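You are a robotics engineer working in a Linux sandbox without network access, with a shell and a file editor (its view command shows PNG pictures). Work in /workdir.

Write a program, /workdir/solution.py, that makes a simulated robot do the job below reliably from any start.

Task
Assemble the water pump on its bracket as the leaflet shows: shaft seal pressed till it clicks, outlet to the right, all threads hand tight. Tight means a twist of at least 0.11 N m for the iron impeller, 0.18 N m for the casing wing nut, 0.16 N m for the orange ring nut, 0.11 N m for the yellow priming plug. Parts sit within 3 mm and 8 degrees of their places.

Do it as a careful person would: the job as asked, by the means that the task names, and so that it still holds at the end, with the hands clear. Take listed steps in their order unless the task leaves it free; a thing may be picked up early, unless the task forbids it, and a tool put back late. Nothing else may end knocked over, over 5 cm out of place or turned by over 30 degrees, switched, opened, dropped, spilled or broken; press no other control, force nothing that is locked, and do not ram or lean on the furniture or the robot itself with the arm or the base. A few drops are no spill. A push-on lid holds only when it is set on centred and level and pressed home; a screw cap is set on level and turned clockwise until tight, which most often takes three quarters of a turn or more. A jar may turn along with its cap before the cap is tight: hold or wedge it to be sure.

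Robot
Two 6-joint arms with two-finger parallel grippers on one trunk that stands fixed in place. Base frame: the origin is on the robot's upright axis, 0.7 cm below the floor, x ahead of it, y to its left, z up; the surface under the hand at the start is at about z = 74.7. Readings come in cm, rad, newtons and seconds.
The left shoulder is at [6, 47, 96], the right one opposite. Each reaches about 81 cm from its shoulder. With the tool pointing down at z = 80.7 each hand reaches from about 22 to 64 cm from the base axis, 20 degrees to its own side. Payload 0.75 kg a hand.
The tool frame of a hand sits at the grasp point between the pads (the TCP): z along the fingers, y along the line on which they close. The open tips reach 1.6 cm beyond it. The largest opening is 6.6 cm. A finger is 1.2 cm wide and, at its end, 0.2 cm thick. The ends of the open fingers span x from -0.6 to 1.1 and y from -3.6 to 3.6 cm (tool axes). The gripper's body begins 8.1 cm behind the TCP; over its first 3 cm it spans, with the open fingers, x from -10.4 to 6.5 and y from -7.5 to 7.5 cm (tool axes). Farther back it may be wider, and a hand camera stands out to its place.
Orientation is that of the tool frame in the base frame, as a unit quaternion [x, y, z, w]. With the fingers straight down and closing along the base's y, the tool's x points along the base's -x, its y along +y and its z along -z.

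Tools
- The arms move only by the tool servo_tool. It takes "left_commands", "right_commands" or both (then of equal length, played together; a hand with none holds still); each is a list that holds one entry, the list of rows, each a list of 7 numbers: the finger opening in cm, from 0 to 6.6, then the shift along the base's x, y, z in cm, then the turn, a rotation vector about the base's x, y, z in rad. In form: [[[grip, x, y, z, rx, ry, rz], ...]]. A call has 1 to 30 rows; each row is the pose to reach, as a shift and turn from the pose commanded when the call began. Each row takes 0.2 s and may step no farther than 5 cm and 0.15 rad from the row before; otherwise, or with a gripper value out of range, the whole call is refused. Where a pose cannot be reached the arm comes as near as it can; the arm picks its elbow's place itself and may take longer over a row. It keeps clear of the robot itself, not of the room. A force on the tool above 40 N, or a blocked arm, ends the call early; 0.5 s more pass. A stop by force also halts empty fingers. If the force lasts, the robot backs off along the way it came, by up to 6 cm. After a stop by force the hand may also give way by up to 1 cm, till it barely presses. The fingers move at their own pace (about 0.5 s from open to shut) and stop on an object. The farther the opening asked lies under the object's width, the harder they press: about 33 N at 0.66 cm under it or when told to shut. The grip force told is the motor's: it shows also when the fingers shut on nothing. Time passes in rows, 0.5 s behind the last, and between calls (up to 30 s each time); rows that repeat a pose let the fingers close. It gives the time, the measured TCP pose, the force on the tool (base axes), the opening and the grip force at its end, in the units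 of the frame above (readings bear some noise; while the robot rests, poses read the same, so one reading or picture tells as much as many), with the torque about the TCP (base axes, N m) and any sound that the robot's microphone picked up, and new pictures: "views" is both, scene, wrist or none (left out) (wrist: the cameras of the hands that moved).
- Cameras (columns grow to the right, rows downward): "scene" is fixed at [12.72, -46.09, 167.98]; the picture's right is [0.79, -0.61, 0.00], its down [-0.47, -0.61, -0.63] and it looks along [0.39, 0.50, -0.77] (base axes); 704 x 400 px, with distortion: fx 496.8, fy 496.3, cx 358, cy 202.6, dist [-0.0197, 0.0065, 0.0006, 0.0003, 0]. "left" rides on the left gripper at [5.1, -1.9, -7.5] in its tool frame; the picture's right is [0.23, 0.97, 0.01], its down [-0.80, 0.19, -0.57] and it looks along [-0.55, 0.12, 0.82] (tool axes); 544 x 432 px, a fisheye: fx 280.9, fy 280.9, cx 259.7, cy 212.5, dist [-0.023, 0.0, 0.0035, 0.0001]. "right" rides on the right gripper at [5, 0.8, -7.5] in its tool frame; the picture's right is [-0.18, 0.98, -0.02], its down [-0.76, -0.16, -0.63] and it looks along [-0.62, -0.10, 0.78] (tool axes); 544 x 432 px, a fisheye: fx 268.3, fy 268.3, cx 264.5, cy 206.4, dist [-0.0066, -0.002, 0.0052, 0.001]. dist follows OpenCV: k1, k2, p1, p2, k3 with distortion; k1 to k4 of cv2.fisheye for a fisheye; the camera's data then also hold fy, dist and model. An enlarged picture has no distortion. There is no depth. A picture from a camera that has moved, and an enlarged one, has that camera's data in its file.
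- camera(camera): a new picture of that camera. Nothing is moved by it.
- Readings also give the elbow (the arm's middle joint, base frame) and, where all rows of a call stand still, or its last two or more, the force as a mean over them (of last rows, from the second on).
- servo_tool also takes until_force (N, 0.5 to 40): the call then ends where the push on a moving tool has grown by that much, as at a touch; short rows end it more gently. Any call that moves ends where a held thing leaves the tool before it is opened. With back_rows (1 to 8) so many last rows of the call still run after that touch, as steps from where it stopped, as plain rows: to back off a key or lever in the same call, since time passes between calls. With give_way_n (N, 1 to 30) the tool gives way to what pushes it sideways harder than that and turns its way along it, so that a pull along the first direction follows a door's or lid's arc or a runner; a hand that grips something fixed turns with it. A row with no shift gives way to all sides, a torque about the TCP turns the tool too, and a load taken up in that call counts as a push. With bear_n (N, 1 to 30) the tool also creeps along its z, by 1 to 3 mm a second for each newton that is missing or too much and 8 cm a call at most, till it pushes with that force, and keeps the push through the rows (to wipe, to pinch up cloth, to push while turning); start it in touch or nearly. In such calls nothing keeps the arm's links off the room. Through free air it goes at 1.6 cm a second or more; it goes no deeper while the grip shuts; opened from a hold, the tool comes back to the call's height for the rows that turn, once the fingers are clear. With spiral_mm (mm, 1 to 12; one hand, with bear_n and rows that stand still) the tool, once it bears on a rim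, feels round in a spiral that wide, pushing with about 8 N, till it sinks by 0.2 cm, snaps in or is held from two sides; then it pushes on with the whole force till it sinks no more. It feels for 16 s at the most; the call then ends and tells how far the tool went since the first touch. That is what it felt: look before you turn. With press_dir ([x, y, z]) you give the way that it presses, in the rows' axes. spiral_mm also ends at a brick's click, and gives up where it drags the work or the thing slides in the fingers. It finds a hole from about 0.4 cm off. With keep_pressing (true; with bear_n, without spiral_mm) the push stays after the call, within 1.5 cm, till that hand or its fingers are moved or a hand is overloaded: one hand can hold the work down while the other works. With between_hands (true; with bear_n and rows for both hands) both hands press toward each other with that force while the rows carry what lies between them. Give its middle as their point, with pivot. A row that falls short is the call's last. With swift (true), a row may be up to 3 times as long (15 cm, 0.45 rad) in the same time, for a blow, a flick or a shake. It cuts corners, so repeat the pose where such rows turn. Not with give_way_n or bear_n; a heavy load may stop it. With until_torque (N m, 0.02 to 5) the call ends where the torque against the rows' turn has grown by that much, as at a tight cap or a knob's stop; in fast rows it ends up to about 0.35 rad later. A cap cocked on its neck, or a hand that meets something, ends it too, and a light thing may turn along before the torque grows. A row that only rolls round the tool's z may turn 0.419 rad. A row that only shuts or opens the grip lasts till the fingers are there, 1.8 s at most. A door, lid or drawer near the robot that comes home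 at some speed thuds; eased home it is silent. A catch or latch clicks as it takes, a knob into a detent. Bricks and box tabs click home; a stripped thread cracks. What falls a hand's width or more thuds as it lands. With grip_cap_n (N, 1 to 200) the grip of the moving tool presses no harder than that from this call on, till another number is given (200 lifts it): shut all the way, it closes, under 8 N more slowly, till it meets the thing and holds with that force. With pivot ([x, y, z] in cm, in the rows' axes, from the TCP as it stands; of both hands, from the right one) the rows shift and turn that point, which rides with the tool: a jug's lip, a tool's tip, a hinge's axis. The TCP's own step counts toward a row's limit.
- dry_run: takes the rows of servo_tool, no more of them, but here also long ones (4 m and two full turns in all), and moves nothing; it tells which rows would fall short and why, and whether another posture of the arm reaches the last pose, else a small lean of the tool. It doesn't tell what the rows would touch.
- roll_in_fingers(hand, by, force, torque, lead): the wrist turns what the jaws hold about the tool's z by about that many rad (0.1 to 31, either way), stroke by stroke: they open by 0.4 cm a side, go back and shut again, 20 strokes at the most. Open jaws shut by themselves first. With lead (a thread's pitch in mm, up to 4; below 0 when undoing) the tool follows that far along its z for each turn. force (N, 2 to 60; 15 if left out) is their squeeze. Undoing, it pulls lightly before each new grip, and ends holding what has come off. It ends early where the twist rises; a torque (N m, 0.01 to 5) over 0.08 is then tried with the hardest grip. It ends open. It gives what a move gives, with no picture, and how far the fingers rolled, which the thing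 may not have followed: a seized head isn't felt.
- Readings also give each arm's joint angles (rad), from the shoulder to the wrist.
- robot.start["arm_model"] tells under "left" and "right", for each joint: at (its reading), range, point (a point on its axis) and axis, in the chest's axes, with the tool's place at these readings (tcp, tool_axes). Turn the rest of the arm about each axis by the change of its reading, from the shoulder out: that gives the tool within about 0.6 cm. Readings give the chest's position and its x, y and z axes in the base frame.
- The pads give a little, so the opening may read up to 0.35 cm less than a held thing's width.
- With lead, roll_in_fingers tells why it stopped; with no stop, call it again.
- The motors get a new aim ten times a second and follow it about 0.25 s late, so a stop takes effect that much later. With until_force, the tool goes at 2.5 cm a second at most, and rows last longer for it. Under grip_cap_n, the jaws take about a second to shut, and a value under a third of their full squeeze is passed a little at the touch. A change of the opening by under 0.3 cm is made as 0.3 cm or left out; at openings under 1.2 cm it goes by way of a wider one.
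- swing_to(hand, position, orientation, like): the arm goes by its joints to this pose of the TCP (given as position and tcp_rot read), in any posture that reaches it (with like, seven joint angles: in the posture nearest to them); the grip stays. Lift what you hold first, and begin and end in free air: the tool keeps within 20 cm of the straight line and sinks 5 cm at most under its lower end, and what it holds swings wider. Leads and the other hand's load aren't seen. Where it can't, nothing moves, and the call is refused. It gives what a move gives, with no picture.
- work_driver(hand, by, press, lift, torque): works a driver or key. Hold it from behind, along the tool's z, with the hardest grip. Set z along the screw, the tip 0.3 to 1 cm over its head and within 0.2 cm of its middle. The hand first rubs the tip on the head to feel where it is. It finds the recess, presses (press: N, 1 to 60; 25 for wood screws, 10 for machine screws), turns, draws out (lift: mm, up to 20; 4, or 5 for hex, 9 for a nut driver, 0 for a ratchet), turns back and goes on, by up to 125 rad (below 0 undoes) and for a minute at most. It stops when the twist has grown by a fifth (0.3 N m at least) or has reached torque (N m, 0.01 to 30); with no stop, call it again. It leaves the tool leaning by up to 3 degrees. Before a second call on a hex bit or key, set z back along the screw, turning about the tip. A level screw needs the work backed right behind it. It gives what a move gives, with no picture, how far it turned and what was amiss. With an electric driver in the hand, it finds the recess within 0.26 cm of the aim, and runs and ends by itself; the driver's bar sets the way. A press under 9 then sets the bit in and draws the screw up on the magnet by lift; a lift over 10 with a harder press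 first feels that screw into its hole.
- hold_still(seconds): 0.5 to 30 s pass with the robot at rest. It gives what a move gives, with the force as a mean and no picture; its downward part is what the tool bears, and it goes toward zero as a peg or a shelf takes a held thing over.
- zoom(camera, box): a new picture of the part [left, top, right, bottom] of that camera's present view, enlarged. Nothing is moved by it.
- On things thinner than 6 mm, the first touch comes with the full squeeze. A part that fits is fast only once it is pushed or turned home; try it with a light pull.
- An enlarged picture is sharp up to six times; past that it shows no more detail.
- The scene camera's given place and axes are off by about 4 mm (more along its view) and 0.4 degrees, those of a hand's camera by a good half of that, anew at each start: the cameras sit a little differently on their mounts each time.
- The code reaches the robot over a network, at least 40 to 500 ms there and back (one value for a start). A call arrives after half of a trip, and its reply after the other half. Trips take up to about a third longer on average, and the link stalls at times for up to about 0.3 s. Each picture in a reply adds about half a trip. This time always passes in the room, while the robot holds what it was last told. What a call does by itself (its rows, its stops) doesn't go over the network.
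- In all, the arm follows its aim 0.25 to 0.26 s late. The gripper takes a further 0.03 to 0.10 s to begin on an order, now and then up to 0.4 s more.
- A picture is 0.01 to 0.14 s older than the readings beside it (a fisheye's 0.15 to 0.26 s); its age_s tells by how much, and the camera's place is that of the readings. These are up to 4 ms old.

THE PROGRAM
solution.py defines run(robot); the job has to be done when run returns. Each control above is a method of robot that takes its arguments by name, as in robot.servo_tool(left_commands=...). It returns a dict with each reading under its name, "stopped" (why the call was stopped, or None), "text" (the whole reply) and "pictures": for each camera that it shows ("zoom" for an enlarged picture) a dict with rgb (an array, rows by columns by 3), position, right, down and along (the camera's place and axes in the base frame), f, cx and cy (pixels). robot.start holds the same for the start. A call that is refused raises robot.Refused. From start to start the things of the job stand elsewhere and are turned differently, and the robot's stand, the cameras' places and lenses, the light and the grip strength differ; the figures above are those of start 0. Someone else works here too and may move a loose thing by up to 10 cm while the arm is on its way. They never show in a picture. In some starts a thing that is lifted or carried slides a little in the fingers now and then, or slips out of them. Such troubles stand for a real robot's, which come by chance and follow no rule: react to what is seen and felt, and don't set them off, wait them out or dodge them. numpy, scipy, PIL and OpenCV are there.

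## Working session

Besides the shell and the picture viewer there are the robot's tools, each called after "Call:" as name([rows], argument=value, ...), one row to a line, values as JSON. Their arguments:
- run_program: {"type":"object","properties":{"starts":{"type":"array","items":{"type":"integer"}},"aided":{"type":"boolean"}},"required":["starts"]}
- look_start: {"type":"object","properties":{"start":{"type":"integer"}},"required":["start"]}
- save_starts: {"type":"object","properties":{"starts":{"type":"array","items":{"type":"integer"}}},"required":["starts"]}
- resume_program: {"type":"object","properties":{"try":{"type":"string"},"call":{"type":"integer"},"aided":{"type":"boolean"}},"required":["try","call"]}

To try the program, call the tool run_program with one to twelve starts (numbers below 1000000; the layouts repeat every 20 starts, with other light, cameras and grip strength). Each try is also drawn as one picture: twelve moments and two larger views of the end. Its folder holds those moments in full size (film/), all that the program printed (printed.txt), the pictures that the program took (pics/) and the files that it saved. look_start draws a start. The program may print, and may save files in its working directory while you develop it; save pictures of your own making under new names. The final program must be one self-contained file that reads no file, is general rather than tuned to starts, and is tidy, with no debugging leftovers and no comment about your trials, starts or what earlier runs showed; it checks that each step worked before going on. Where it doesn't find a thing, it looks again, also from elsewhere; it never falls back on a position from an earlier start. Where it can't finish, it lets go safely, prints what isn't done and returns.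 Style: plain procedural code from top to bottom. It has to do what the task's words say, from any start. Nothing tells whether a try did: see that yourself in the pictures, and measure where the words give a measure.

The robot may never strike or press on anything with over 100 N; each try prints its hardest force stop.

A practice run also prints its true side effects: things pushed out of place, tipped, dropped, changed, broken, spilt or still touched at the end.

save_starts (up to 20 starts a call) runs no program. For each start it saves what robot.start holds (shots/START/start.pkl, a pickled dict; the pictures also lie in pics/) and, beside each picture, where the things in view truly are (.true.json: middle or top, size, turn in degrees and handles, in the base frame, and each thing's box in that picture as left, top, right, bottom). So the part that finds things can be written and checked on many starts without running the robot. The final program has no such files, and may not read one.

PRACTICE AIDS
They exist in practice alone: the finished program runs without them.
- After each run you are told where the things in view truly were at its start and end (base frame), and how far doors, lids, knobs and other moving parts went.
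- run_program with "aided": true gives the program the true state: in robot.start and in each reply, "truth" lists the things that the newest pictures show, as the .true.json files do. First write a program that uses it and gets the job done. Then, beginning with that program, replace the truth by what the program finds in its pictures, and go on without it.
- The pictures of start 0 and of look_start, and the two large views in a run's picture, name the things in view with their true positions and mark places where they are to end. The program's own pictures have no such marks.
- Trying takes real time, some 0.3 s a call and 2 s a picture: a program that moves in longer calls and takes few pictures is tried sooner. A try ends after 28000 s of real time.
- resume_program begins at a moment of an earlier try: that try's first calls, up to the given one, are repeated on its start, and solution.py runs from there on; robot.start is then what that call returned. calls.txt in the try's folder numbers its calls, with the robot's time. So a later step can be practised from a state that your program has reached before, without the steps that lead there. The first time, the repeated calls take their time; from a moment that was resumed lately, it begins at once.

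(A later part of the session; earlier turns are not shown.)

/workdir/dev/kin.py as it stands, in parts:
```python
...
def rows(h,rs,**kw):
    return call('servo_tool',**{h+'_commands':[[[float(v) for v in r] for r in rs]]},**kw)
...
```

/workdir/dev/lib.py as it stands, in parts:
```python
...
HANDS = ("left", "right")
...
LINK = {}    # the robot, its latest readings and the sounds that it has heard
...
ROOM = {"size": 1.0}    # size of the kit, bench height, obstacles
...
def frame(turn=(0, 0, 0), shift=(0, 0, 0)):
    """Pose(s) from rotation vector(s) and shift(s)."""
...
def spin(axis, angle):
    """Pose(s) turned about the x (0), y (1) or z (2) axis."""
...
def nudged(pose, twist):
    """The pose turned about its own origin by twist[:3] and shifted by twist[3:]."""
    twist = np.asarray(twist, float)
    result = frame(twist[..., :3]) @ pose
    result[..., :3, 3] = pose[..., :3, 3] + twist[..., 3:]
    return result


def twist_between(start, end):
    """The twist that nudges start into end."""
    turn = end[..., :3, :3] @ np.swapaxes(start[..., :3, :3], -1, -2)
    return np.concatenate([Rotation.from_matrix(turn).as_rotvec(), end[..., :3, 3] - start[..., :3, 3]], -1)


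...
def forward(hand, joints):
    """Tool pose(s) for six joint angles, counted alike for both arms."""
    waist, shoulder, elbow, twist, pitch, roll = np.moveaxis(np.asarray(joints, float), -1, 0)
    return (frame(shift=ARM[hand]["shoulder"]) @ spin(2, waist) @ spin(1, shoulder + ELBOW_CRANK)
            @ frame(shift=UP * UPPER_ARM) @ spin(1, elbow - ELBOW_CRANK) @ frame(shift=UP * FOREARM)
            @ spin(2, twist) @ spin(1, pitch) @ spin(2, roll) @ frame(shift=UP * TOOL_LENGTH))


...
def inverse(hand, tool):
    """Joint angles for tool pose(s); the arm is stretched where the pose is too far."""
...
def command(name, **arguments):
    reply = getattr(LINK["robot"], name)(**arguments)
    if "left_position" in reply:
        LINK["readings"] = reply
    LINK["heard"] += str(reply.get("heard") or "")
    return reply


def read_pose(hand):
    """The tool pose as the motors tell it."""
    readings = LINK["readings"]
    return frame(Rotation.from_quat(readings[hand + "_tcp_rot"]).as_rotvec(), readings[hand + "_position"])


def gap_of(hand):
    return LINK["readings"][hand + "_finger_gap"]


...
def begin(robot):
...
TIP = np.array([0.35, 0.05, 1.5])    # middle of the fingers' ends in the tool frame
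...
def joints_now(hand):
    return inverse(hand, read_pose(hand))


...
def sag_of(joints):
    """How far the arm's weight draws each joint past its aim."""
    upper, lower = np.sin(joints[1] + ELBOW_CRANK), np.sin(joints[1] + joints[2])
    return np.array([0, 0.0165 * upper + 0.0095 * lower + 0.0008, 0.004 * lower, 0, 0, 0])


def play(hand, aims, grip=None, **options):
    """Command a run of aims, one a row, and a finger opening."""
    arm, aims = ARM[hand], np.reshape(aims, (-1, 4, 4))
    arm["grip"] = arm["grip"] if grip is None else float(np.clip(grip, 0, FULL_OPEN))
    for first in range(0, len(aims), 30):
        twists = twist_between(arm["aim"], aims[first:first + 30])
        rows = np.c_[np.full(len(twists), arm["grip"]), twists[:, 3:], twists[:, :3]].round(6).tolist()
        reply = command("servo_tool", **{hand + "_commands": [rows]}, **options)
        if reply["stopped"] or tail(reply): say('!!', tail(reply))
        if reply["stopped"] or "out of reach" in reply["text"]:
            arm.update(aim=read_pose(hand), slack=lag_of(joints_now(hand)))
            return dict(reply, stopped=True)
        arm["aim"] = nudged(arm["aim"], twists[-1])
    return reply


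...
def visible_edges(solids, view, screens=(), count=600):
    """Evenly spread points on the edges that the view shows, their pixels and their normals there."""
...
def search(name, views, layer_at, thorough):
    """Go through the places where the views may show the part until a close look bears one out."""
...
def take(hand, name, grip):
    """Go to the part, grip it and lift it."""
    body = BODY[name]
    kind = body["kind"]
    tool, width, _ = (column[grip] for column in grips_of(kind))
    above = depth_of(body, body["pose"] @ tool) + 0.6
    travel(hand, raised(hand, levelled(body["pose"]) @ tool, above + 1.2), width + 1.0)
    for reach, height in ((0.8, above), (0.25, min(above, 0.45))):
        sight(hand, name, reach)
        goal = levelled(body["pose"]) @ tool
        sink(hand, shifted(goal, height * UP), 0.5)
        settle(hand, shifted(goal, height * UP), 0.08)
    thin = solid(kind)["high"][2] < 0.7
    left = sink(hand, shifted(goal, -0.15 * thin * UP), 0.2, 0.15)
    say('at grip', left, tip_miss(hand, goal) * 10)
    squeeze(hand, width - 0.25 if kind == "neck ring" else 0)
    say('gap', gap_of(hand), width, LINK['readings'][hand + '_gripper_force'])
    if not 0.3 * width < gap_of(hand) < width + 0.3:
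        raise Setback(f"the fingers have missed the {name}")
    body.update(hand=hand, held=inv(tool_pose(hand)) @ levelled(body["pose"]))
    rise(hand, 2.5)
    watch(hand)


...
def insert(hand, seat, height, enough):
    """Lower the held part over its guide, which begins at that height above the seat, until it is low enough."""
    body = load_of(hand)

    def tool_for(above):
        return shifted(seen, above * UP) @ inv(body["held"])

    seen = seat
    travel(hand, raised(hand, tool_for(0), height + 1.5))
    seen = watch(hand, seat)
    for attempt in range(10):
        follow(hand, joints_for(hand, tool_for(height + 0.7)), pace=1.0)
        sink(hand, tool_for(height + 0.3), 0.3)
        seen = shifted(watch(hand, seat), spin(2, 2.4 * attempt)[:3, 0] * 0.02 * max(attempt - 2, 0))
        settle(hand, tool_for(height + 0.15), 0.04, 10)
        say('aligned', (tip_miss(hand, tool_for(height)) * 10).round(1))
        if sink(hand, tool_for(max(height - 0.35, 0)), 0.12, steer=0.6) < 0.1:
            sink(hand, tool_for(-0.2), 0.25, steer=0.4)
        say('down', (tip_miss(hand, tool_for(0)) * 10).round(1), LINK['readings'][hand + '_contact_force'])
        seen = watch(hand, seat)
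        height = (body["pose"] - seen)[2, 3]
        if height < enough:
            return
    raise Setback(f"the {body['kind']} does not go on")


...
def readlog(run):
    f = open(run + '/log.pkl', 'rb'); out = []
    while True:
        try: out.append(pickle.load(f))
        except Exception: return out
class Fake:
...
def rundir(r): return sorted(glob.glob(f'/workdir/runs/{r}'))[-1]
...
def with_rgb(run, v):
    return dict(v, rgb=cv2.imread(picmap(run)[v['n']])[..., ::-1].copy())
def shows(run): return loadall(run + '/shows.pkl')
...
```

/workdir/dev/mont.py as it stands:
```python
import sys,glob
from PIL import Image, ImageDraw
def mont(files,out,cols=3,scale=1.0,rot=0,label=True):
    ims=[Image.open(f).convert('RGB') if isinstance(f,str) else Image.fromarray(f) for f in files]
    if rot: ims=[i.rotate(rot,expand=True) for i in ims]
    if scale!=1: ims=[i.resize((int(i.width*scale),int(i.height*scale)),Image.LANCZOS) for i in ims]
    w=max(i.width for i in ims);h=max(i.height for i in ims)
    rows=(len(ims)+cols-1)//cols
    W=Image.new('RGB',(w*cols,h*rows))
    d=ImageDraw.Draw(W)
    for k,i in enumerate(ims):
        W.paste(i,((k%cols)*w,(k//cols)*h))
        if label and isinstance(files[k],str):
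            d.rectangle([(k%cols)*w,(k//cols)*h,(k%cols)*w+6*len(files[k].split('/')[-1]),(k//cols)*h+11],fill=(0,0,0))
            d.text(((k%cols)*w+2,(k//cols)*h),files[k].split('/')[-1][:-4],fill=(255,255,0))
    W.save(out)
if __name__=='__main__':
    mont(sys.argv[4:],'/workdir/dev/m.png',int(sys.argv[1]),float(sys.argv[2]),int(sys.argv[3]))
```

```bash
cd /workdir/runs; for s in 0 1 2 4; do echo "== $s"; grep -E "STATE|SETBACK|SEATED|plan |!!" 018_start$s/out.txt | sed -E 's/ c[0-9]+\]/]/; s/array//; s/checks.*//; s/stopped in row [0-9]+ //; s/the force on the tool passed its limit at/F/; s/\(the readings.*//; s/ +/ /g' | grep -v STATE | cut -c1-125 | head -70; done | head -150
```

```text
== 0
[193] plan diffuser ('left', True, ([23.12, 22.92])) 0.53 
[298] SEATED diffuser [-0.3 -0.5 0.2 0.7 -0. 1. ] ([48.6, 1.9, 80.4], -65.0, 0)
[298] plan neck ring ('left', True, ([22.99, 22.92])) 10.92 
[301] !! left hand out of reach, approached as far as the arm can: row 1 (row 1: the arm would meet the robot's body; short b
[302] !! left hand out of reach, approached as far as the arm can: row 1 (row 1: the arm would meet the robot's body; short b
[303] !! left hand out of reach, approached as far as the arm can: row 1 (row 1: the arm would meet the robot's body; short b
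[304] !! left hand out of reach, approached as far as the arm can: row 1 (row 1: the arm would meet the robot's body; short b
[305] !! left hand out of reach, approached as far as the arm can: row 1 (row 1: the arm would meet the robot's body; short b
[306] !! left hand out of reach, approached as far as the arm can: row 1 (row 1: the arm would meet the robot's body; short b
[307] !! left hand out of reach, approached as far as the arm can: row 1 (row 1: the arm would meet the robot's body; short b
[309] !! left hand out of reach, approached as far as the arm can: row 1 (row 1: the arm would meet the robot's body; short b
[310] !! left hand out of reach, approached as far as the arm can: row 1 (row 1: the arm would meet the robot's body; short b
[311] !! left hand out of reach, approached as far as the arm can: row 1 (row 1: the arm would meet the robot's body; short b
[312] !! left hand out of reach, approached as far as the arm can: row 1 (row 1: the arm would meet the robot's body; short b
[313] !! left hand out of reach, approached as far as the arm can: row 1 (row 1: the arm would meet the robot's body; short b
[314] !! left hand out of reach, approached as far as the arm can: row 1 (row 1: the arm would meet the robot's body; short b
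[315] !! left hand out of reach, approached as far as the arm can: row 1 (row 1: the arm would meet the robot's body; short b
[321] SETBACK the neck ring is not in the fingers
[448] plan neck ring ('left', True, ([23.01, 22.92])) 10.96 
[451] !! left hand out of reach, approached as far as the arm can: row 1 (row 1: the arm would meet the robot's body; short b
[452] !! left hand out of reach, approached as far as the arm can: row 1 (row 1: the arm would meet the robot's body; short b
[453] !! left hand out of reach, approached as far as the arm can: row 1 (row 1: the arm would meet the robot's body; short b
[454] !! left hand out of reach, approached as far as the arm can: row 1 (row 1: the arm would meet the robot's body; short b
[455] !! left hand out of reach, approached as far as the arm can: row 1 (row 1: the arm would meet the robot's body; short b
[456] !! left hand out of reach, approached as far as the arm can: row 1 (row 1: the arm would meet the robot's body; short b
[457] !! left hand out of reach, approached as far as the arm can: row 1 (row 1: the arm would meet the robot's body; short b
[459] !! left hand out of reach, approached as far as the arm can: row 1 (row 1: the arm would meet the robot's body; short b
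[460] !! left hand out of reach, approached as far as the arm can: row 1 (row 1: the arm would meet the robot's body; short b
[461] !! left hand out of reach, approached as far as the arm can: row 1 (row 1: the arm would meet the robot's body; short b
[462] !! left hand out of reach, approached as far as the arm can: row 1 (row 1: the arm would meet the robot's body; short b
[463] !! left hand out of reach, approached as far as the arm can: row 1 (row 1: the arm would meet the robot's body; short b
[464] !! left hand out of reach, approached as far as the arm can: row 1 (row 1: the arm would meet the robot's body; short b
[465] !! left hand out of reach, approached as far as the arm can: row 1 (row 1: the arm would meet the robot's body; short b
[466] !! left hand out of reach, approached as far as the arm can: row 1 (row 1: the arm would meet the robot's body; short b
[471] SETBACK the neck ring is not in the fingers
[476] plan casing ('left', True, ([22.89, 22.92])) 0.56 
[538] SEATED casing [-0. -0. -0.3 0. 0. 0.5] ([48.7, 0.7, 81.2], -82.0, 0)
[538] plan wing nut 1 ('left', True, ([17.52, 17.19])) 0.94 
[734] SETBACK the wing nut 1 is not where it was
[739] plan wing nut 1 ('left', True, ([11.27, 11.46])) 0.25 
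[758] !! (left hand): F 52 N 
[760] !! (left hand): F 57 N 
[760] SETBACK the left arm was stopped on its way
[761] !! (left hand): F 54 N 
[762] !! (left hand): F 61 N 
[762] plan wing nut 2 ('right', True, ([39.94, 40.11])) 2.90 
[763] !! (left hand): F 57 N 
[765] SETBACK the wing nut 2 is not where it was
[895] plan wing nut 2 ('right', True, ([39.99, 40.11])) 2.96 
[1097] SETBACK the wing nut does not go on
[1110] plan wing nut 3 ('right', True, ([16.71, 17.19])) 0.55 
[1460] SETBACK the wing nut 3 is not where it was
[1465] plan wing nut 3 ('right', True, ([17.07, 17.19])) 0.61 
[1485] !! (right hand): F 48 N 
[1487] !! (right hand): F 59 N 
[1487] SETBACK the right arm was stopped on its way
[1488] !! (right hand): F 50 N 
[1489] !! (right hand): F 59 N 
[1489] plan washer ('right', True, ([17.07, 17.19])) 0.69 
[1656] SEATED washer [ 0.2 0. 0.2 -0.9 1.1 2.6] ([49.4, -4.0, 82.3], -28.0, 0)
[1656] plan plug None inf 
[1656] SETBACK no grip reaches the plug
[1661] plan plug None inf 
[1661] SETBACK no grip reaches the plug
[1666] plan plug None inf 
[1666] SETBACK no grip reaches the plug
[1671] plan valve ('right', True, ([28.57, 28.65])) 1.02 
[1714] SEATED valve [ 0. 0.1 -0. -0.3 0.9 -0. ] ([48.5, 2.1, 84.9], 151.0, 0)
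[1714] plan hose tail ('left', True, ([22.92, 22.92])) 0.57 
[1766] SEATED hose tail [ 0. -0.1 0.3 1.2 0.1 2.1] ([48.7, 1.9, 87.0], -58.0, 0)
== 1
[193] plan seal ('right', False, ([0.8, 0. ])) 3.84 
[230] plan seal ('left', True, ([12.33, 11.46])) 0.83 
[279] !! heard: snap
[283] SEATED seal [ 0.3 1. -0. 0.6 0.4 -0.7] ([50.4, 8.1, 77.7], 129.0, 0)
[283] plan shim ('right', False, ([11.5 , 11.46])) 4.25 
[307] !! (right hand): the held thing left the tool; the commanded pose is now the measured one
[307] SETBACK the right arm was stopped on its way
[434] plan shim ('right', False, ([11.3 , 11.46])) 4.23 
[449] SETBACK the fingers have missed the shim
[454] plan impeller ('left', True, ([11.55, 11.46])) 0.28 
[607] SEATED impeller [ -0.3 -0.2 -98.1 0.6 -0.3 0.5] ([50.4, 8.1, 79.7], -179.0, 0)
[607] plan diffuser ('left', True, ([40.57, 40.11])) 3.71 
[658] SEATED diffuser [-0.7 -0.4 0.3 1.2 -0.8 0.7] ([50.4, 8.1, 79.6], 32.0, 0)
[658] plan neck ring ('left', True, ([0.12, 0. ])) 9.82 
[704] SETBACK the neck ring is not where it was
[709] plan neck ring ('left', True, ([1.24, 0. ])) 19.39 
[736] SETBACK the neck ring is not in the fingers
[741] plan casing ('left', True, ([17.27, 17.19])) 0.34 
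[955] SETBACK the casing does not go on
[970] plan casing ('left', True, ([17.27, 17.19])) 0.31 
[1185] SEATED casing [ 0.3 -0.1 0.2 1. 0.5 0.9] ([50.3, 6.9, 80.5], -96.0, 0)
[1185] plan wing nut 1 ('left', True, ([28.85, 28.65])) 28.42 
[1187] SETBACK the wing nut 1 is not where it was
[1193] plan wing nut 1 ('left', True, ([28.98, 28.65])) 28.11 
[1196] SETBACK the wing nut 1 is not where it was
[1202] plan wing nut 2 ('left', True, ([29.11, 28.65])) 1.65 
[1417] SETBACK the wing nut does not go on
[1422] !! left hand out of reach, approached as far as the arm can: row 1 (row 1: the arm would meet the robot's body; short 
[1427] plan wing nut 2 ('left', True, ([28.56, 28.65])) 1.59 
[1578] !! (left hand): the held thing left the tool; the commanded pose is now the measured one
[1581] SETBACK the wing nut 2 is not where it was
[1583] !! left hand out of reach, approached as far as the arm can: row 5 (row 5: joint 6 at its end (1 is at the shoulder); 
[1588] plan wing nut 3 ('right', True, ([34.7 , 34.38])) 2.50 
[1876] SEATED wing nut 3 [ 0.7 -0. 44.3 -0. -0.9 1.3] ([45.1, 5.8, 82.2], 38.0, 0)
[1876] plan washer ('right', True, ([28.58, 28.65])) 1.32 
[1917] SEATED washer [-0.1 -0.2 0.1 2.2 -0.2 2.2] ([50.0, 1.9, 81.5], -146.0, 0)
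[1917] plan plug ('right', True, ([49.78, 40.11])) 4.78 
[2120] SETBACK the plug is not where it was
[2125] plan plug ('left', True, ([29.2 , 28.65])) 2.00 
[2146] !! (left hand): F 40 N 
[2148] !! (left hand): F 47 N 
[2148] SETBACK the left arm was stopped on its way
[2149] !! (left hand): F 40 N 
[2150] !! (left hand): F 49 N 
[2150] plan valve ('right', True, ([45.86, 45.84])) 3.14 
[2151] !! (left hand): F 43 N 
[2173] !! (left hand): F 40 N 
[2174] !! right hand out of reach, approached as far as the arm can: row 17 (row 17: the arm would meet the other arm; short 
[2174] SETBACK the right arm was stopped on its way
[2175] !! left hand out of reach, approached as far as the arm can: row 1 (row 1: the arm would meet the other arm; short by 
[2176] !! (left hand): the held thing left the tool; the commanded pose is now the measured one
[2177] !! left hand out of reach, approached as far as the arm can: row 2 (row 2: the arm would meet the other arm; short by 
[2177] plan hose tail ('left', True, ([17.36, 17.19])) 0.28 
[2178] !! (right hand): F 40 N 
[2179] !! left hand out of reach, approached as far as the arm can: row 2 (row 2: the arm would meet the other arm; short by 
[2179] SETBACK the left arm was stopped on its way
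[2181] !! left hand out of reach, approached as far as the arm can: row 1 (row 1: the arm would meet the other arm; short by 
[2183] !! left hand out of reach, approached as far as the arm can: row 2 (row 2: the arm would meet the other arm; short by 
[2184] !! right hand out of reach, approached as far as the arm can: row 6 (row 6: the arm would meet the other arm; short by
[2184] plan ring nut ('left', True, ([18.03, 17.19])) 0.45 
[2318] SEATED ring nut [-0.5 0.2 31.4 0.8 0. 1.7] ([50.4, 8.2, 83.8], -67.0, 0)
== 2
[204] plan diffuser ('right', True, ([16.92, 17.19])) 0.29 
[255] SEATED diffuser [ 0.4 -0.4 -0. 0.7 0.6 1.3] ([51.3, -8.4, 79.3], 176.0, 0)
[255] plan neck ring ('left', True, ([45.61, 45.84])) 12.24 
[316] SETBACK the neck ring is not in the fingers
[444] plan neck ring ('left', True, ([45.64, 45.84])) 12.29 
[486] SETBACK the neck ring is not where it was
[492] plan casing ('left', True, ([45.89, 45.84])) 2.85 
[568] !! (left hand): F 40 N 
[606] SEATED casing [ 0.8 -0.2 0. 0.1 0.2 1.7] ([51.2, -9.7, 80.2], -96.0, 1)
[606] plan wing nut 1 ('right', True, ([28.17, 28.65])) 2.02 
[1123] SETBACK the wing nut 1 is not where it was
[1129] plan wing nut 1 ('right', True, ([29.18, 28.65])) 1.96 
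[1155] !! (right hand): the held thing left the tool; the commanded pose is now the measured one
[1155] SETBACK the right arm was stopped on its way
[1160] plan wing nut 2 ('right', True, ([17.55, 17.19])) 2.01 
[1652] SEATED wing nut 2 [ 0.5 0.8 -138.7 0.1 0.5 1.2] ([55.9, -11.7, 81.9], 17.0, 0)
```

```bash
cd /workdir/dev; cat > lg <<'EOF'
#!/usr/bin/env python3
"""lg RUNGLOB [regex] [a-b] [width]"""
import sys, re, glob
pat = sys.argv[2] if sys.argv[2:] and sys.argv[2] else 'SETBACK|SEATED|plan |!!|Error'
lo, hi = map(int, sys.argv[3].split('-')) if sys.argv[3:] and sys.argv[3] else (0, 10**9)
for run in sorted(glob.glob('/workdir/runs/' + sys.argv[1].replace(':', '_start'))):
    out, last = [], None
    for l in open(run + '/out.txt'):
        m = re.match(r'\[(\d+) c\d+\] (.*)', l); n, t = (int(m[1]), m[2]) if m else (n, l.strip())
        if not lo <= n <= hi or not re.search(pat, t): continue
        for a, b in [(r'array|np\.\w+64|checks.*|stopped in row \d+ |\(the readings.*|; the commanded.*|out of reach, approached as far as the arm can: row \d+ ', ''), ('the force on the tool passed its limit at', 'F'), (r' +', ' '), (r'\[ ', '['), (r'-?0\.(?=[ \]])', '0'), (r'(?<!\d)0\.', '.')]: t = re.sub(a, b, t)
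        if t[:2] == '!!' and last == t[:16]: continue
        last = t[:16]; out.append(f'{n} {t}'[:int(sys.argv[4]) if sys.argv[4:] else 150])
    if out: print('==', run.split('/')[-1]); print('\n'.join(out))
EOF
chmod +x lg; ./lg 018:0 'twist|TORQUE|down|SETB' 538-735 | awk 'NR<9 || NR>34'; ./lg 018:0 'watch|aligned|down' 895-985; ./lg '018:*' 'TORQUE' '' | awk '/==/{print; next} {printf "%s:%s/%s ", $1,$3,$5} END{print ""}' | fold -w 4000 | cut -c1-1900
```

```text
== 018_start0
567 down [.3 -.2 -9.7] [-6.3, 5.3, 11.5]
569 twist left 95.00 lean 17.13 err [-.3 .2 .1 .3 -.7 1.5] Fz 2.40 Mz .09 gap 2.73
572 TORQUE .02 height 1.15 tilt .64 ([47.7, 7.6, 83.8], -41.0, 0)
579 twist left 180.00 lean .00 err [-.5 -.1 .4 -.7 -1. 1.8] Fz -.70 Mz .05 gap 2.73
582 TORQUE .00 height 1.02 tilt .57 ([47.7, 7.6, 83.8], 140.0, 0)
590 twist left 180.00 lean .00 err [-.3 -.2 .5 -.5 -1.1 .4] Fz -1.80 Mz .03 gap 2.73
593 TORQUE .00 height .98 tilt .75 ([47.7, 7.6, 83.7], -39.0, 0)
== 018_start0
914 watch [-.52 -.77 1.71 .16 .77 .19] .53
916 watch [0 .8 -.1 .1 -.1 .1] .60 sway [.1 -.4 -1. ] .53 off [-1.2 .3 .4 -1.9 -1.5 31.3]
919 watch [.1 -.3 0 .1 0 -.2] .58 sway [-.2 .3 .2] .52 off [.2 .1 -.2 .8 -1.4 18. ]
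929 aligned [1. 1. -.1]
933 down [-1.1 -.8 -17.3] [-.9, .0, 4.7]
934 watch [-.1 .1 .3 0 0 .1] .59 sway [-.3 -.1 -.2] .48 off [.1 0 .1 1.3 1.3 17.6]
939 watch [-.1 .3 0 0 0 .1] .60 sway [0 -.5 -.8] .48 off [0 -.5 -.3 .1 1.6 23.2]
945 aligned [-.2 -.1 -2.4]
953 down [.4 -.1 -15.9] [5.4, 4.0, -1.5]
954 watch [-.1 .1 .2 0 0 0 ] .56 sway [-.3 0 -.2] .54 off [.5 -1. -1. -.1 -.4 15.3]
957 watch [-.2 0 .3 0 .1 0 ] .60 sway [0 0 .2] .51 off [.5 -.5 -.5 1. .8 24.7]
967 aligned [.4 -.1 -.8]
970 down [-1.1 -.3 -16.6] [7.5, 5.7, 4.1]
971 watch [.2 -.3 -.1 .1 0 -.2] .57 sway [-.4 0 -.3] .51 off [1.3 -2.2 -.6 1.6 .3 17.1]
973 watch [-.2 .4 .2 0 0 .1] .59 sway [.2 -.3 -.2] .50 off [-.4 .7 -.3 -.8 .2 18.6]
983 aligned [0 .5 -2.2]
== 018_start0
572:.02/1.15 582:.00/1.02 593:.00/.98 604:.00/.94 616:-.00/.92 626:-.00/.92 635:.02/.81 646:-.00/.77 655:.00/.71 667:.02/.68 677:.00/.59 689:.00/.60 699:.00/.55 711:.00/.43 720:.04/.47 1155:.06/1.01 1169:.10/1.02 1183:.02/1.02 1193:.02/.98 1203:.04/1.05 1213:.09/.92 1225:-.01/.90 1235:.04/.91 1244:.02/.88 1256:.08/.79 1266:.03/.79 1277:.01/.84 1288:.11/.85 1298:-.00/.72 1309:.02/.68 1319:.08/.68 1330:.01/.70 1341:.04/.68 1353:.09/.66 1363:.08/.66 1374:.00/.56 1384:.09/.61 1394:.05/.46 1406:.02/.49 1416:.03/.46 1427:.02/.46 1439:.07/.28 1448:.10/.32 1828:.05/.72 1834:-.03/.69 1842:.02/.63 1855:.02/.60 1862:.30/.56 1867:.00/.52 1872:.03/.47 1878:-.00/.41 1884:.02/.37 1891:.00/.32 1896:.03/.28 1904:-.02/.23 1910:.01/.20 1916:.72/.15 == 018_start1
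507:.07/.47 514:.02/.41 523:.07/.37 529:.02/.33 537:.05/.28 548:.05/.24 553:.01/.20 563:.06/.13 574:.03/.11 579:.02/.09 589:.01/.05 599:.11/.01 605:.37/.07 1682:.02/.92 1694:.03/.81 1705:.06/.81 1715:.03/.73 1725:.07/.65 1736:.11/.65 1745:.11/.62 1757:.02/.55 1768:.09/.56 1781:.13/.49 1792:.07/.41 1802:.07/.36 1811:.04/.34 1821:.10/.29 1832:.11/.21 1840:.00/.16 1853:.02/.18 1863:.18/.11 1874:1.67/.09 2109:-.02/.38 2263:.06/.60 2269:.12/.52 2276:.21/.43 2286:.06/.35 2291:.06/.26 2303:.04/.18 2308:.56/.10 2316:.67/.10 == 018_start2
674:.02/1.03 684:.05/1.05 695:.02/1.02 706:.01/.99 715:.02/.95 724:.02/.98 737:.02/.97 747:.10/.91 757:.02/.91 766:.06/.85 776:.04/.84 786:.13/.83 795:-.04/.88 805:.07/.83 817:.04/.77 828:.04/.75 840:.08/.75 851:.02/.66 859:-.04/.66 868:.02/.68 877:.06/.62 888:.08/.71 898:.13/.63 909:-.02/.56 919:.01/.52 931:.01/.53 941:.03/.53 951:.06/.50 961:.05/.46 970:-.06/.57 981:.01/.37 990:.06/.41 999:.08/.35 1009:.02/.35 1018:.01/.27 1027:-.05/.29 1036:.07/.23 1046:.01/.32 1057:.04/.25 1069:.03/.16 1079:.06/.13 1089:.04/.14 1100:.13/.12 1111:-.01/.10 1208:.01/1.05 1219:.03/1.05 1229:-.00/1.01 1240:.08/1.06 1250:.11/.95 1260:.09/.93 1271:.00/.91 1281:.03/.87 1292:.08/.86 1301:.05/.82 1312:.03/.79 1325:.03/.76 1337:-.03/.78 1354:.02/.73 1365:.04/.70 1375:.02/.65 1385:-.04/.66 1395:.05/.60 1406:.05/.63 1416:.14/.63 1426:.10/.57 1436:.04/.50 1446:.05/.59 1457:.05/.46 1468:.04/.46 1478:.11/.43 1490:.07/.41 1503:.00/.34 1512:.07/.38 1523:.02/.31 1533:.05/.31 1543:.00/.27 1553:-.01/.34 1563:.02/.17 1573:.00/.27 1583:.07/.18 1596:.07/.21 1606:.10/.17 1617:.09/.13 1629:.11/.24 1640:.29/.09 1650:1.10/.05 1700:.10/1.04 1712:.10/.98 1723:.00/.94 1734:.00/.92 1744:.01/.87 1755:.00/.80 1769:.00/.69 1779:.10/.69 1790:-.00/.67 1799:.00/.60 1811:.00/.53 1823:.00/.49 1833:.06/.44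 1843:.00/.38 1853:.03/.36 1863:.10/.27 1872:.10/.18 1882:.11/.20 1894:-.00/.10 1906:.08/.14 1916:.87/.15 2553:.05/.63 2560:-.04/.55 2571:.08/.50 2582:.09/.39 2589:.16/.33 2596:.00/.24 2603:.08/.15 == 018_start4
611:.05/.91 620:.04/.88 630:.03/.84 643:.02/.82 652:.03/.79 661:.06/.74 675:-.02/.78 685:.03/.71 695:.04/.65 706:.03/.65 716:.00/.66 726:.02/.62 736:-.01/.59 746:.02/.52 756:-.03/.56 768:-.01/.48 780:.04/.48 791:.02/.40 799:.04/.46 809:.00/.37 818:.01/.38 829:.02/.37 841:-.05/.34 851:.04/.28 861:.00/.31 872:.01/.25 883:-.04/.26 893:.02/.21 904:-.01/.21 916:.02/.14 926:.03/-.07 936:.03/.11 946:.03/.06 958:-.03/-.00 969:-.08/.05 980:.07/.09 1067:.00/.84 1078:.00/.86 1088:.07/.81 1098:.04/.77 1107:.08/.74 1117:-.03/.73 1128:-.01/.71 1138:.02/.67 1151:.01/.68 1164:.04/.64 1174:-.03/.60 1186:.01/.55 1197:.01/.58 1207:.02/.54 1217:.01/.52 1231:.01/.50 1241:.01/.47 1251:.05/.42 1263:-.01/.43 1273:.04/.38 1284:.00/.36 1297:.09/.32 1307:.02/.31 1316:.02/.28 1327:.02/.29 1339:.10/.44 1350:.01/.22 1361:.05/.24 1375:-.00/.21 1386:.06/.18 1396:.10/.15 1409:.02/.15 1420:.02/.10 1433:.08/.08 1445:.35/.06 1455:.27/.04 1519:.05/.80 1529:.03/.73 1538:.07/.71 1548:.08/.61 1559:.01/.57 1570:.08/.56 
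```

```bash
cd /workdir/dev; cat > sh.py <<'EOF'
"""sh.py size cols RUN:START=filter ...: overlays. filter: tag substrings, a-b call range, or n,n,n"""
from lib import *
ims=[]; size=int(sys.argv[1])
for arg in sys.argv[3:]:
  runs,f=arg.split('=')
  for run in sorted(glob.glob('/workdir/runs/'+runs.replace(':','_start'))):
    last=None
    for tag,v,solids,screens,ROOM['size'] in shows(run):
        n=v['n']; label=f"{run.split('start')[-1]} {n} {tag} {solids[0][0] if solids else ''}"
        if any((int(x.split('-')[0])<=n<=int(x.split('-')[-1])) if x[0].isdigit() else x in label for x in f.split(',')):
            v=with_rgb(run,v); k=size/v['rgb'].shape[1]
            im=ims.pop() if last==n else cv2.resize(v['rgb'],None,fx=k,fy=k,interpolation=cv2.INTER_AREA)
            if solids and not os.environ.get('RAW'):
                for p in visible_edges(solids,v,screens,int(size*.7))[1]: cv2.circle(im,tuple((((p+.5)*k-.5)*16).round().astype(int)),6,(0,255,255) if last==n else (255,0,255),-1,cv2.LINE_AA,4)
            if last!=n: cv2.putText(im,label,(2,11),0,.4,(0,0,0),3); cv2.putText(im,label,(2,11),0,.4,(255,255,0),1)
            ims.append(im); last=n
print(len(ims)); mont(ims[:48],'m.png',min(len(ims),int(sys.argv[2])))
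EOF
python3 sh.py 260 7 018:0=321,734,1460,1097 018:1=704,736,955,2120,1417,1187,290-307 018:2=316,486,1123 018:1=670-703
```

```text
19
```

View /workdir/dev/m.png

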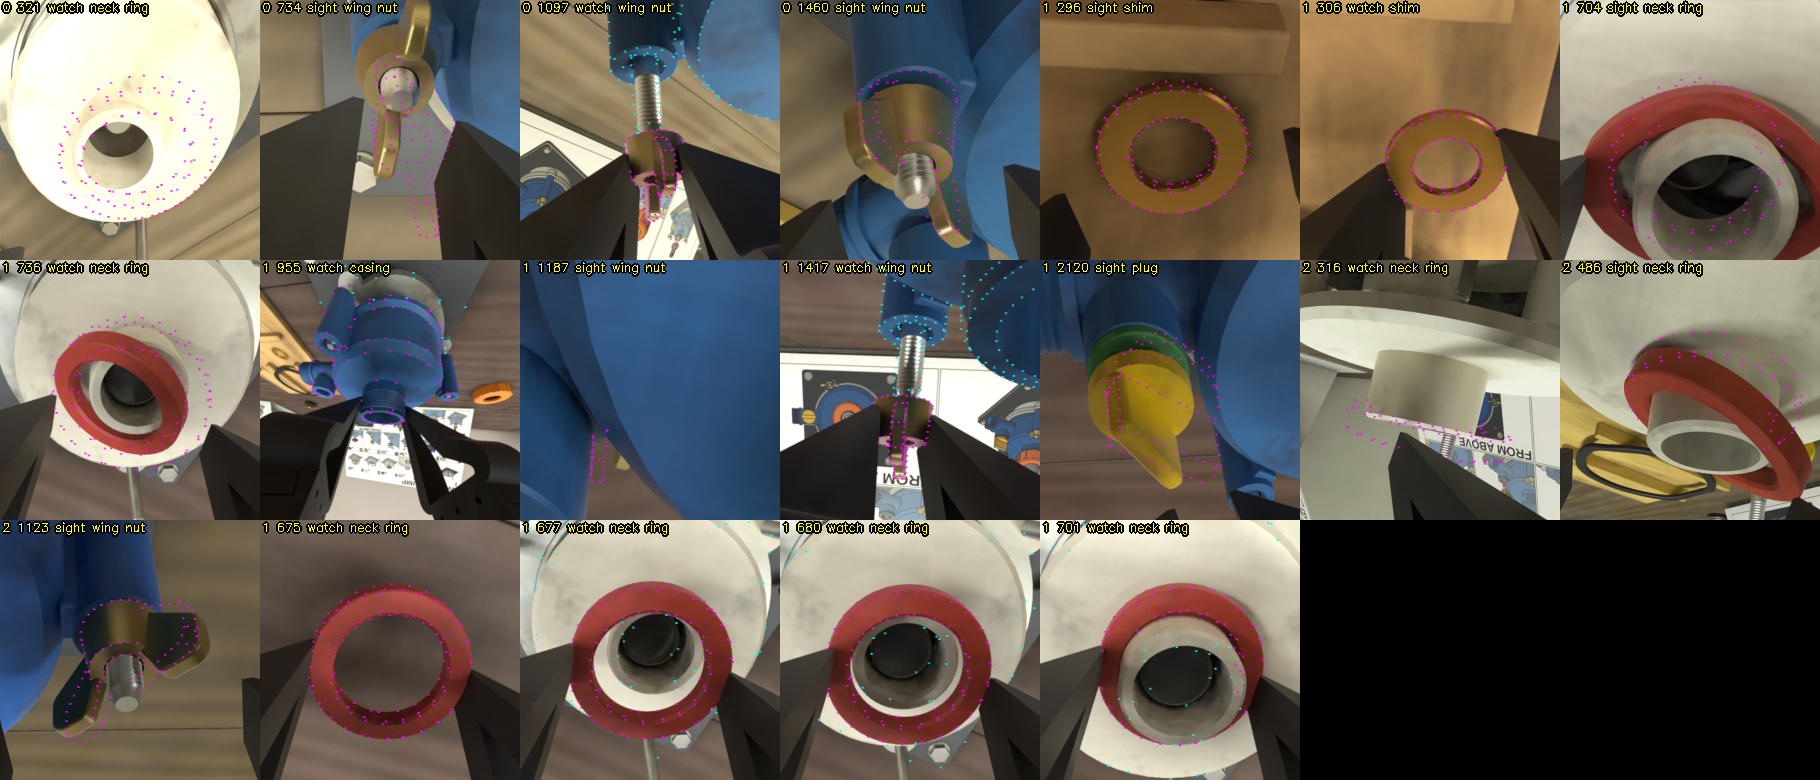

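```bash
cd /workdir/dev; cat > calls.py <<'EOF'
from lib import *
for arg in sys.argv[1:]:
    runs,f=arg.split('='); lo,hi=map(int,f.split('-')); print('==',arg)
    for n,name,a,r in readlog(rundir(runs.replace(':','_start')))[1:]:
        if lo<=n<=hi and name=='servo_tool':
            h='left' if 'left_commands' in a else 'right'; rows=np.array(a[h+'_commands'][0])
            print(n,h[0],len(rows),rows[-1,0].round(2),rows[-1,1:].round(2).tolist(),r[h+'_position'],'F',np.round(r[h+'_contact_force']).astype(int).tolist(),'Mz',r[h+'_moment'][2],'gap',r[h+'_finger_gap'],r[h+'_gripper_force'])
EOF
python3 calls.py 018:1=672-674 018:1=699-703 018:1=1871-1872 018:0=731-732 018:1=2117-2118 018:2=1647-1648 | tr -d ','; ./lg 018:1 'watch' 741-830 | cut -d'f' -f3- | head -9; ./lg 018:4 'SETB|plan ' 1450-1900 100
```

```text
== 018:1=672-674
672 l 1 5.45 [-0.08 0.04 -0.12 0.0 0.0 -0.0] [37.91 43.49 75.42] F [-2 -1 15] Mz 0.14 gap 5.45 0.0
673 l 2 4.2 [0.0 0.0 0.0 0.0 0.0 0.0] [37.9 43.5 75.42] F [-6 -1 15] Mz 0.12 gap 4.18 0.8
674 l 5 4.2 [0.53 -0.15 3.52 -0.0 -0.03 0.01] [37.84 43.53 78.01] F [-1 0 -8] Mz -0.1 gap 4.15 0.0
== 018:1=699-703
699 l 1 4.2 [-0.01 0.1 -0.25 -0.0 0.0 -0.0] [49.78 7.41 82.48] F [6 -5 2] Mz 0.03 gap 4.15 0.0
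700 l 1 4.2 [-0.01 0.06 -0.2 0.0 0.0 -0.0] [49.69 7.48 82.17] F [6 -7 2] Mz 0.01 gap 4.15 0.5
702 l 2 5.25 [0.0 0.0 0.0 0.0 0.0 0.0] [49.67 7.48 82.15] F [6 -6 2] Mz 0.02 gap 5.21 0.1
703 l 7 5.25 [0.13 -0.66 4.77 -0.02 -0.03 0.0] [49.88 7.25 85.08] F [2 -3 -7] Mz -0.03 gap 5.23 0.1
== 018:1=1871-1872
1871 l 30 0.0 [-0.63 0.44 -0.23 0.26 -0.11 -3.12] [44.81 5.49 83.28] F [12 -17 0] Mz 1.57 gap 1.78 27.1
1872 l 2 2.88 [0.0 0.0 0.0 0.0 0.0 0.0] [44.75 5.69 83.06] F [5 -7 -4] Mz 0.0 gap 2.88 0.1
== 018:0=731-732
731 l 30 0.0 [-0.5 0.32 -0.43 0.04 -0.07 -3.13] [46.72 8.01 84.85] F [-6 2 6] Mz 0.25 gap 0.18 32.7
732 l 2 1.28 [0.0 0.0 0.0 0.0 0.0 0.0] [47.4 8.14 84.82] F [-3 1 -2] Mz 0.02 gap 1.29 0.1
== 018:1=2117-2118
2117 r 19 0.0 [-2.54 4.86 3.98 0.05 -0.1 -0.8] [49.67 2.31 84.75] F [-11 -12 2] Mz 0.16 gap 0.0 21.0
2118 r 2 1.1 [0.0 0.0 0.0 0.0 0.0 0.0] [49.31 2.63 84.79] F [-3 -1 -1] Mz 0.11 gap 1.08 0.1
== 018:2=1647-1648
1647 r 20 0.0 [-0.26 0.3 -1.52 0.15 -0.01 -2.07] [55.88 -11.12 83.52] F [-14 -14 9] Mz 1.22 gap 1.34 32.7
1648 r 2 2.44 [0.0 0.0 0.0 0.0 0.0 0.0] [55.76 -11.13 82.86] F [-14 -14 2] Mz 0.12 gap 2.46 0.1
== 018_start1
759 watch [-.11 -.41 -.01 -.09 .39 .36] .67
 [0 .7 .1 -1.3 .1 73.1]
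 [.6 .1 .1 1.2 2.3 61.3]
 [0 -.2 -.2 -.3 .5 48.2]
 [.4 .6 -.1 -.9 .2 51.3]
 [0 1.2 -.1 -.8 0 14.1]
 [-.4 .1 .2 .1 -.6 16.9]
== 018_start4
1457 plan wing nut 3 ('right', True, ([5.9 , 5.73])) .13 
1584 SETBACK the wing nut 3 is not where it was
1589 plan wing nut 3 ('right', True, ([5.23, 5.73])) .58 
1631 SETBACK the wing nut 3 is not where it was
1634 plan washer ('right', True, ([5.59, 5.73])) .18 
1652 SETBACK the right arm was stopped on its way
1665 plan plug ('right', True, ([32.78, 57.3 ])) 8.32 
1666 SETBACK the right arm was stopped on its way
1669 plan valve ('right', True, ([34.22, 34.38])) 2.38 
1670 SETBACK the right arm was stopped on its way
1671 plan hose tail ('right', True, ([34.41, 34.38])) 1.31 
1726 plan ring nut ('left', False, ([.96, 0 ])) 3.93 
1729 SETBACK the ring nut is not where it was
1857 plan ring nut ('left', False, ([1., 0])) 3.93 
```

```bash
cd /workdir/dev; RAW=1 python3 sh.py 360 5 018:1=701,704,709,790-830 018:2=460-486 | tail -1; ./lg 018:1 'gap|TORQUE|twist|down|aligned' 1917-2120 120 | tail -22
```

```text
11
1943 down [-.9 -.1 -10 ] [-9.7, -7.7, 4.7]
1958 aligned [-1.6 -.4 -4.3]
1964 down [-.2 -.1 -10.6] [4.0, 3.5, -1.7]
1979 aligned [.9 -.8 -1.3]
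1985 down [.1 -.5 -10.2] [11.3, 8.5, 1.9]
1996 aligned [-.3 .1 -.9]
1998 down [-.8 -.5 -12.7] [.1, .4, 2.7]
2003 aligned [.1 .1 -.8]
2007 down [-.7 -.7 -12.8] [2.5, .6, -.8]
2018 aligned [-.1 -.1 -1.5]
2025 down [-.4 -.5 -10.6] [13.8, 12.1, -4.2]
2039 aligned [.1 -1.4 -1.4]
2045 down [-.7 .2 -9.7] [7.7, 5.1, 7.7]
2055 aligned [.1 .2 -.8]
2058 down [-.7 .1 -11.2] [13.6, 9.9, -3.6]
2073 aligned [-.7 .2 -.1]
2078 down [-.9 -.7 -9.5] [14.9, 11.1, -1.9]
2092 aligned [-2.5 -1.6 -6.3]
2104 down [-1.3 1.2 -4.6] [2.1, -2.5, 13.5]
2106 twist right 20.00 lean 38.54 err [-.2 .6 .2 1. -.9 2. ] Fz -.80 Mz .10 gap .36
2109 TORQUE -.02 height .38 tilt 2.21 ([49.7, 1.8, 82.5], -117.0, 0)
2117 twist right 50.00 lean 28.65 err [.3 -.5 1.4 -1.2 7.6 7.6] Fz 2.50 Mz .16 gap .00
```

View /workdir/dev/m.png

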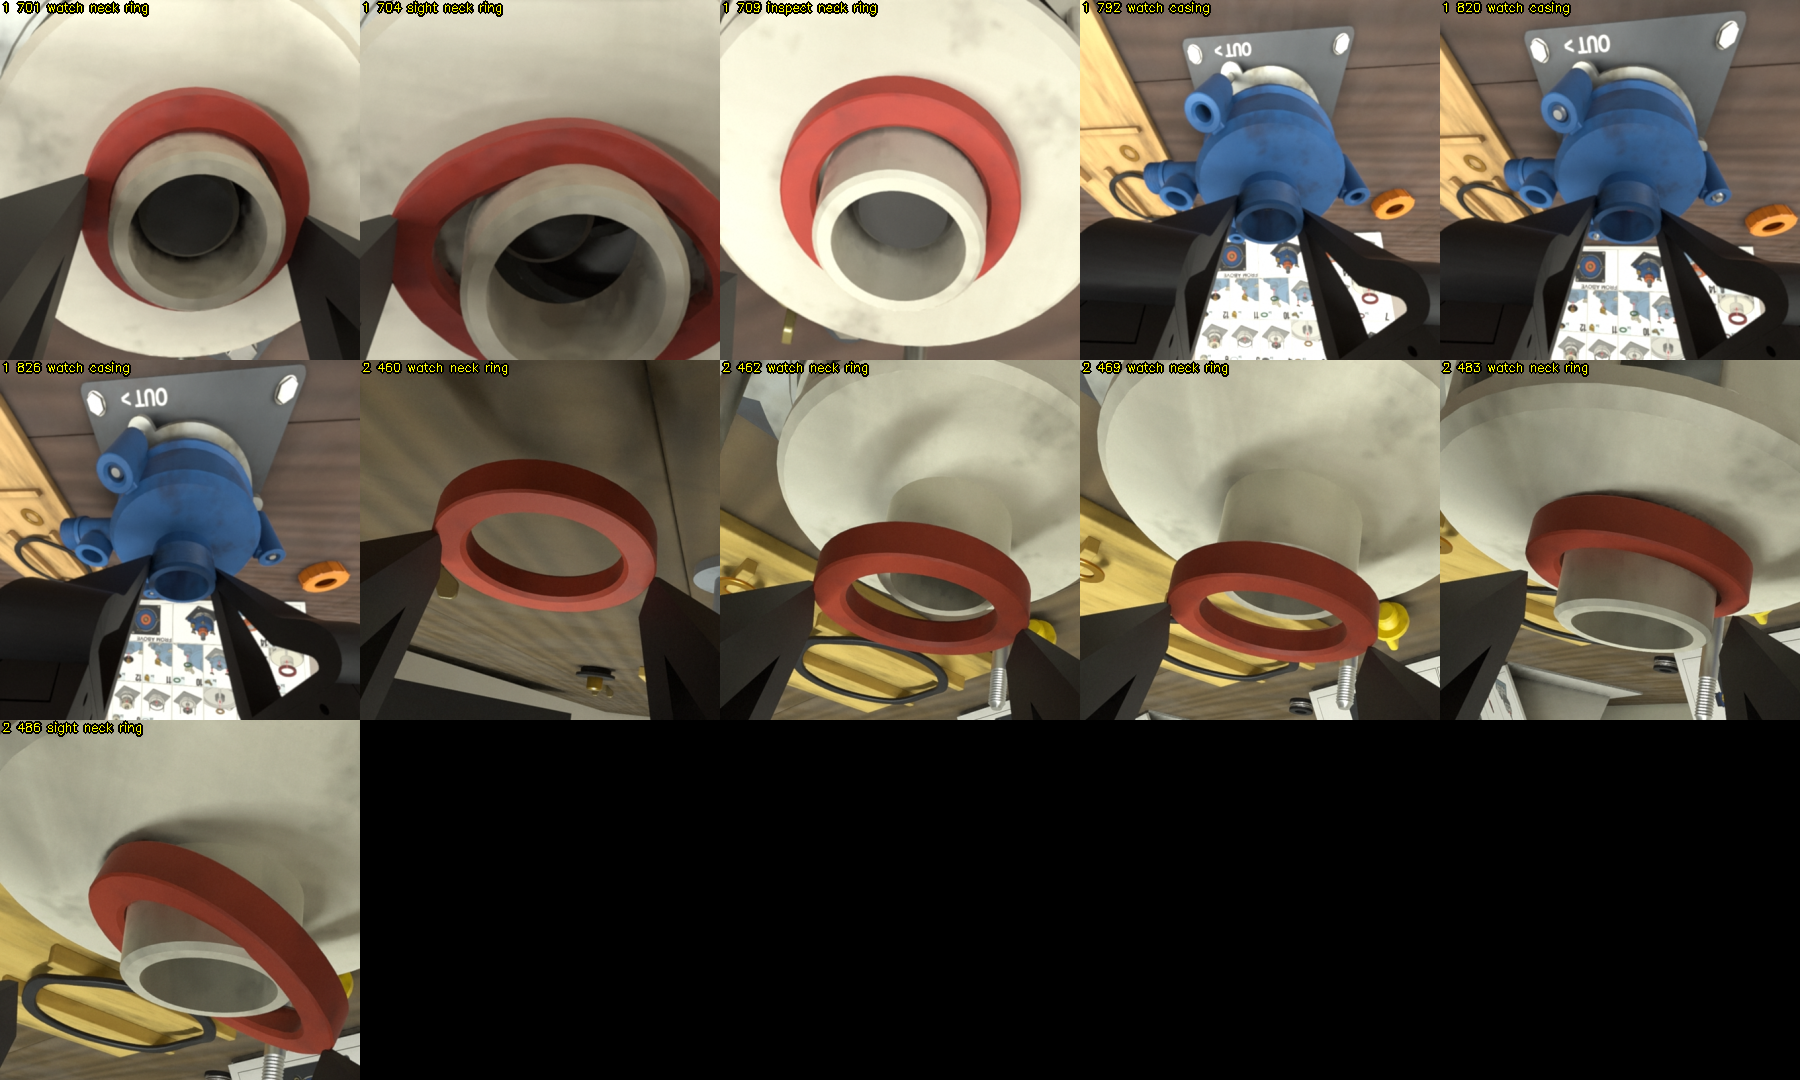

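```bash
cd /workdir/dev; cat > t_trim.py <<'EOF'
from lib import *
D=[]
tip=frame(shift=TIP)
for s in (0,1,2,4):
    L=readlog(rundir(f'018_start{s}')); begin(Fake(L[0])); prev=L[0]
    def state(r,h):
        LINK['readings']=r; j=joints_now(h); J=twist_between(forward(h,j),forward(h,j+1e-4*np.eye(6)))/1e-4
        return j, J@np.r_[r[h+'_moment'],np.array(r[h+'_contact_force'])/100], read_pose(h)
    lastn={h:9 for h in HANDS}
    for n,name,a,r in L[1:]:
        if name=='servo_tool':
            h='left' if 'left_commands' in a else 'right'; rows=np.array(a[h+'_commands'][0])
            if len(rows)==1 and not r['stopped'] and 'out of reach' not in r['text']:
                j0,t0,p0=state(prev,h); j1,t1,p1=state(r,h); want=nudged(p0,np.r_[rows[0,4:],rows[0,1:4]])
                R=spin(2,-j0[0])[:3,:3]
                D.append(np.r_[s,n,r['t']-prev['t'],lastn[h],j0,inverse(h,want)-j0,j1-j0,t0,t1,R@twist_between(p0@tip,want@tip)[3:],R@twist_between(p0@tip,p1@tip)[3:],r[h+'_contact_force'][2],prev[h+'_contact_force'][2],rows[0,0],sag_of(j0)[1]])
            lastn[h]=len(rows)
        if 'left_position' in r: prev=r
D=np.array(D); np.save('trims.npy',D)
F=D[(D[:,42]>0)&(D[:,40]<8)]; print(len(D),len(F))
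def sc(x,y,t,lim=None,c=None):
    im=np.full((300,330,3),255,np.uint8); lo,hi=(np.percentile(np.c_[x,y],1,0),np.percentile(np.c_[x,y],99,0)) if lim is None else (np.array(lim[::2]),np.array(lim[1::2]))
    P=lambda a,b: tuple(map(int,(np.array([a,b])-lo)/(hi-lo)*[310,-260]+[10,285]))
    cv2.line(im,P(lo[0],0),P(hi[0],0),(200,200,200)); cv2.line(im,P(0,lo[1]),P(0,hi[1]),(200,200,200))
    for i,(a,b) in enumerate(zip(x,y)): cv2.circle(im,P(a,b),1,(0,0,200) if c is None or c[i] else (220,0,0),-1)
    cv2.putText(im,f'{t} x {lo[0]:.1f}..{hi[0]:.1f} y {lo[1]:.1f}..{hi[1]:.1f}',(5,14),0,.4,(0,0,0)); return im
ims=[sc(F[:,10+k]*1e3,F[:,16+k]*1e3,f'dq{k}') for k in (0,1,2,3,4)]+[sc(F[:,28+k],F[:,16+k]*1e3,f'dq{k} v tau') for k in (0,1,2,3,4)]
ims+=[sc(F[:,34+k]*10,F[:,37+k]*10,f'tip{k}',[-6,6,-6,6]) for k in range(3)]+[sc(F[:,40],F[:,39]*10,'dz v Fz'),sc(norm(F[:,34:37],axis=1)*10,(F[:,38]-F[:,35])*10,'tang err v step',c=F[:,3]==1)]
mont(ims,'m.png',5)
EOF
python3 t_trim.py
```

```text
4079 2076
```

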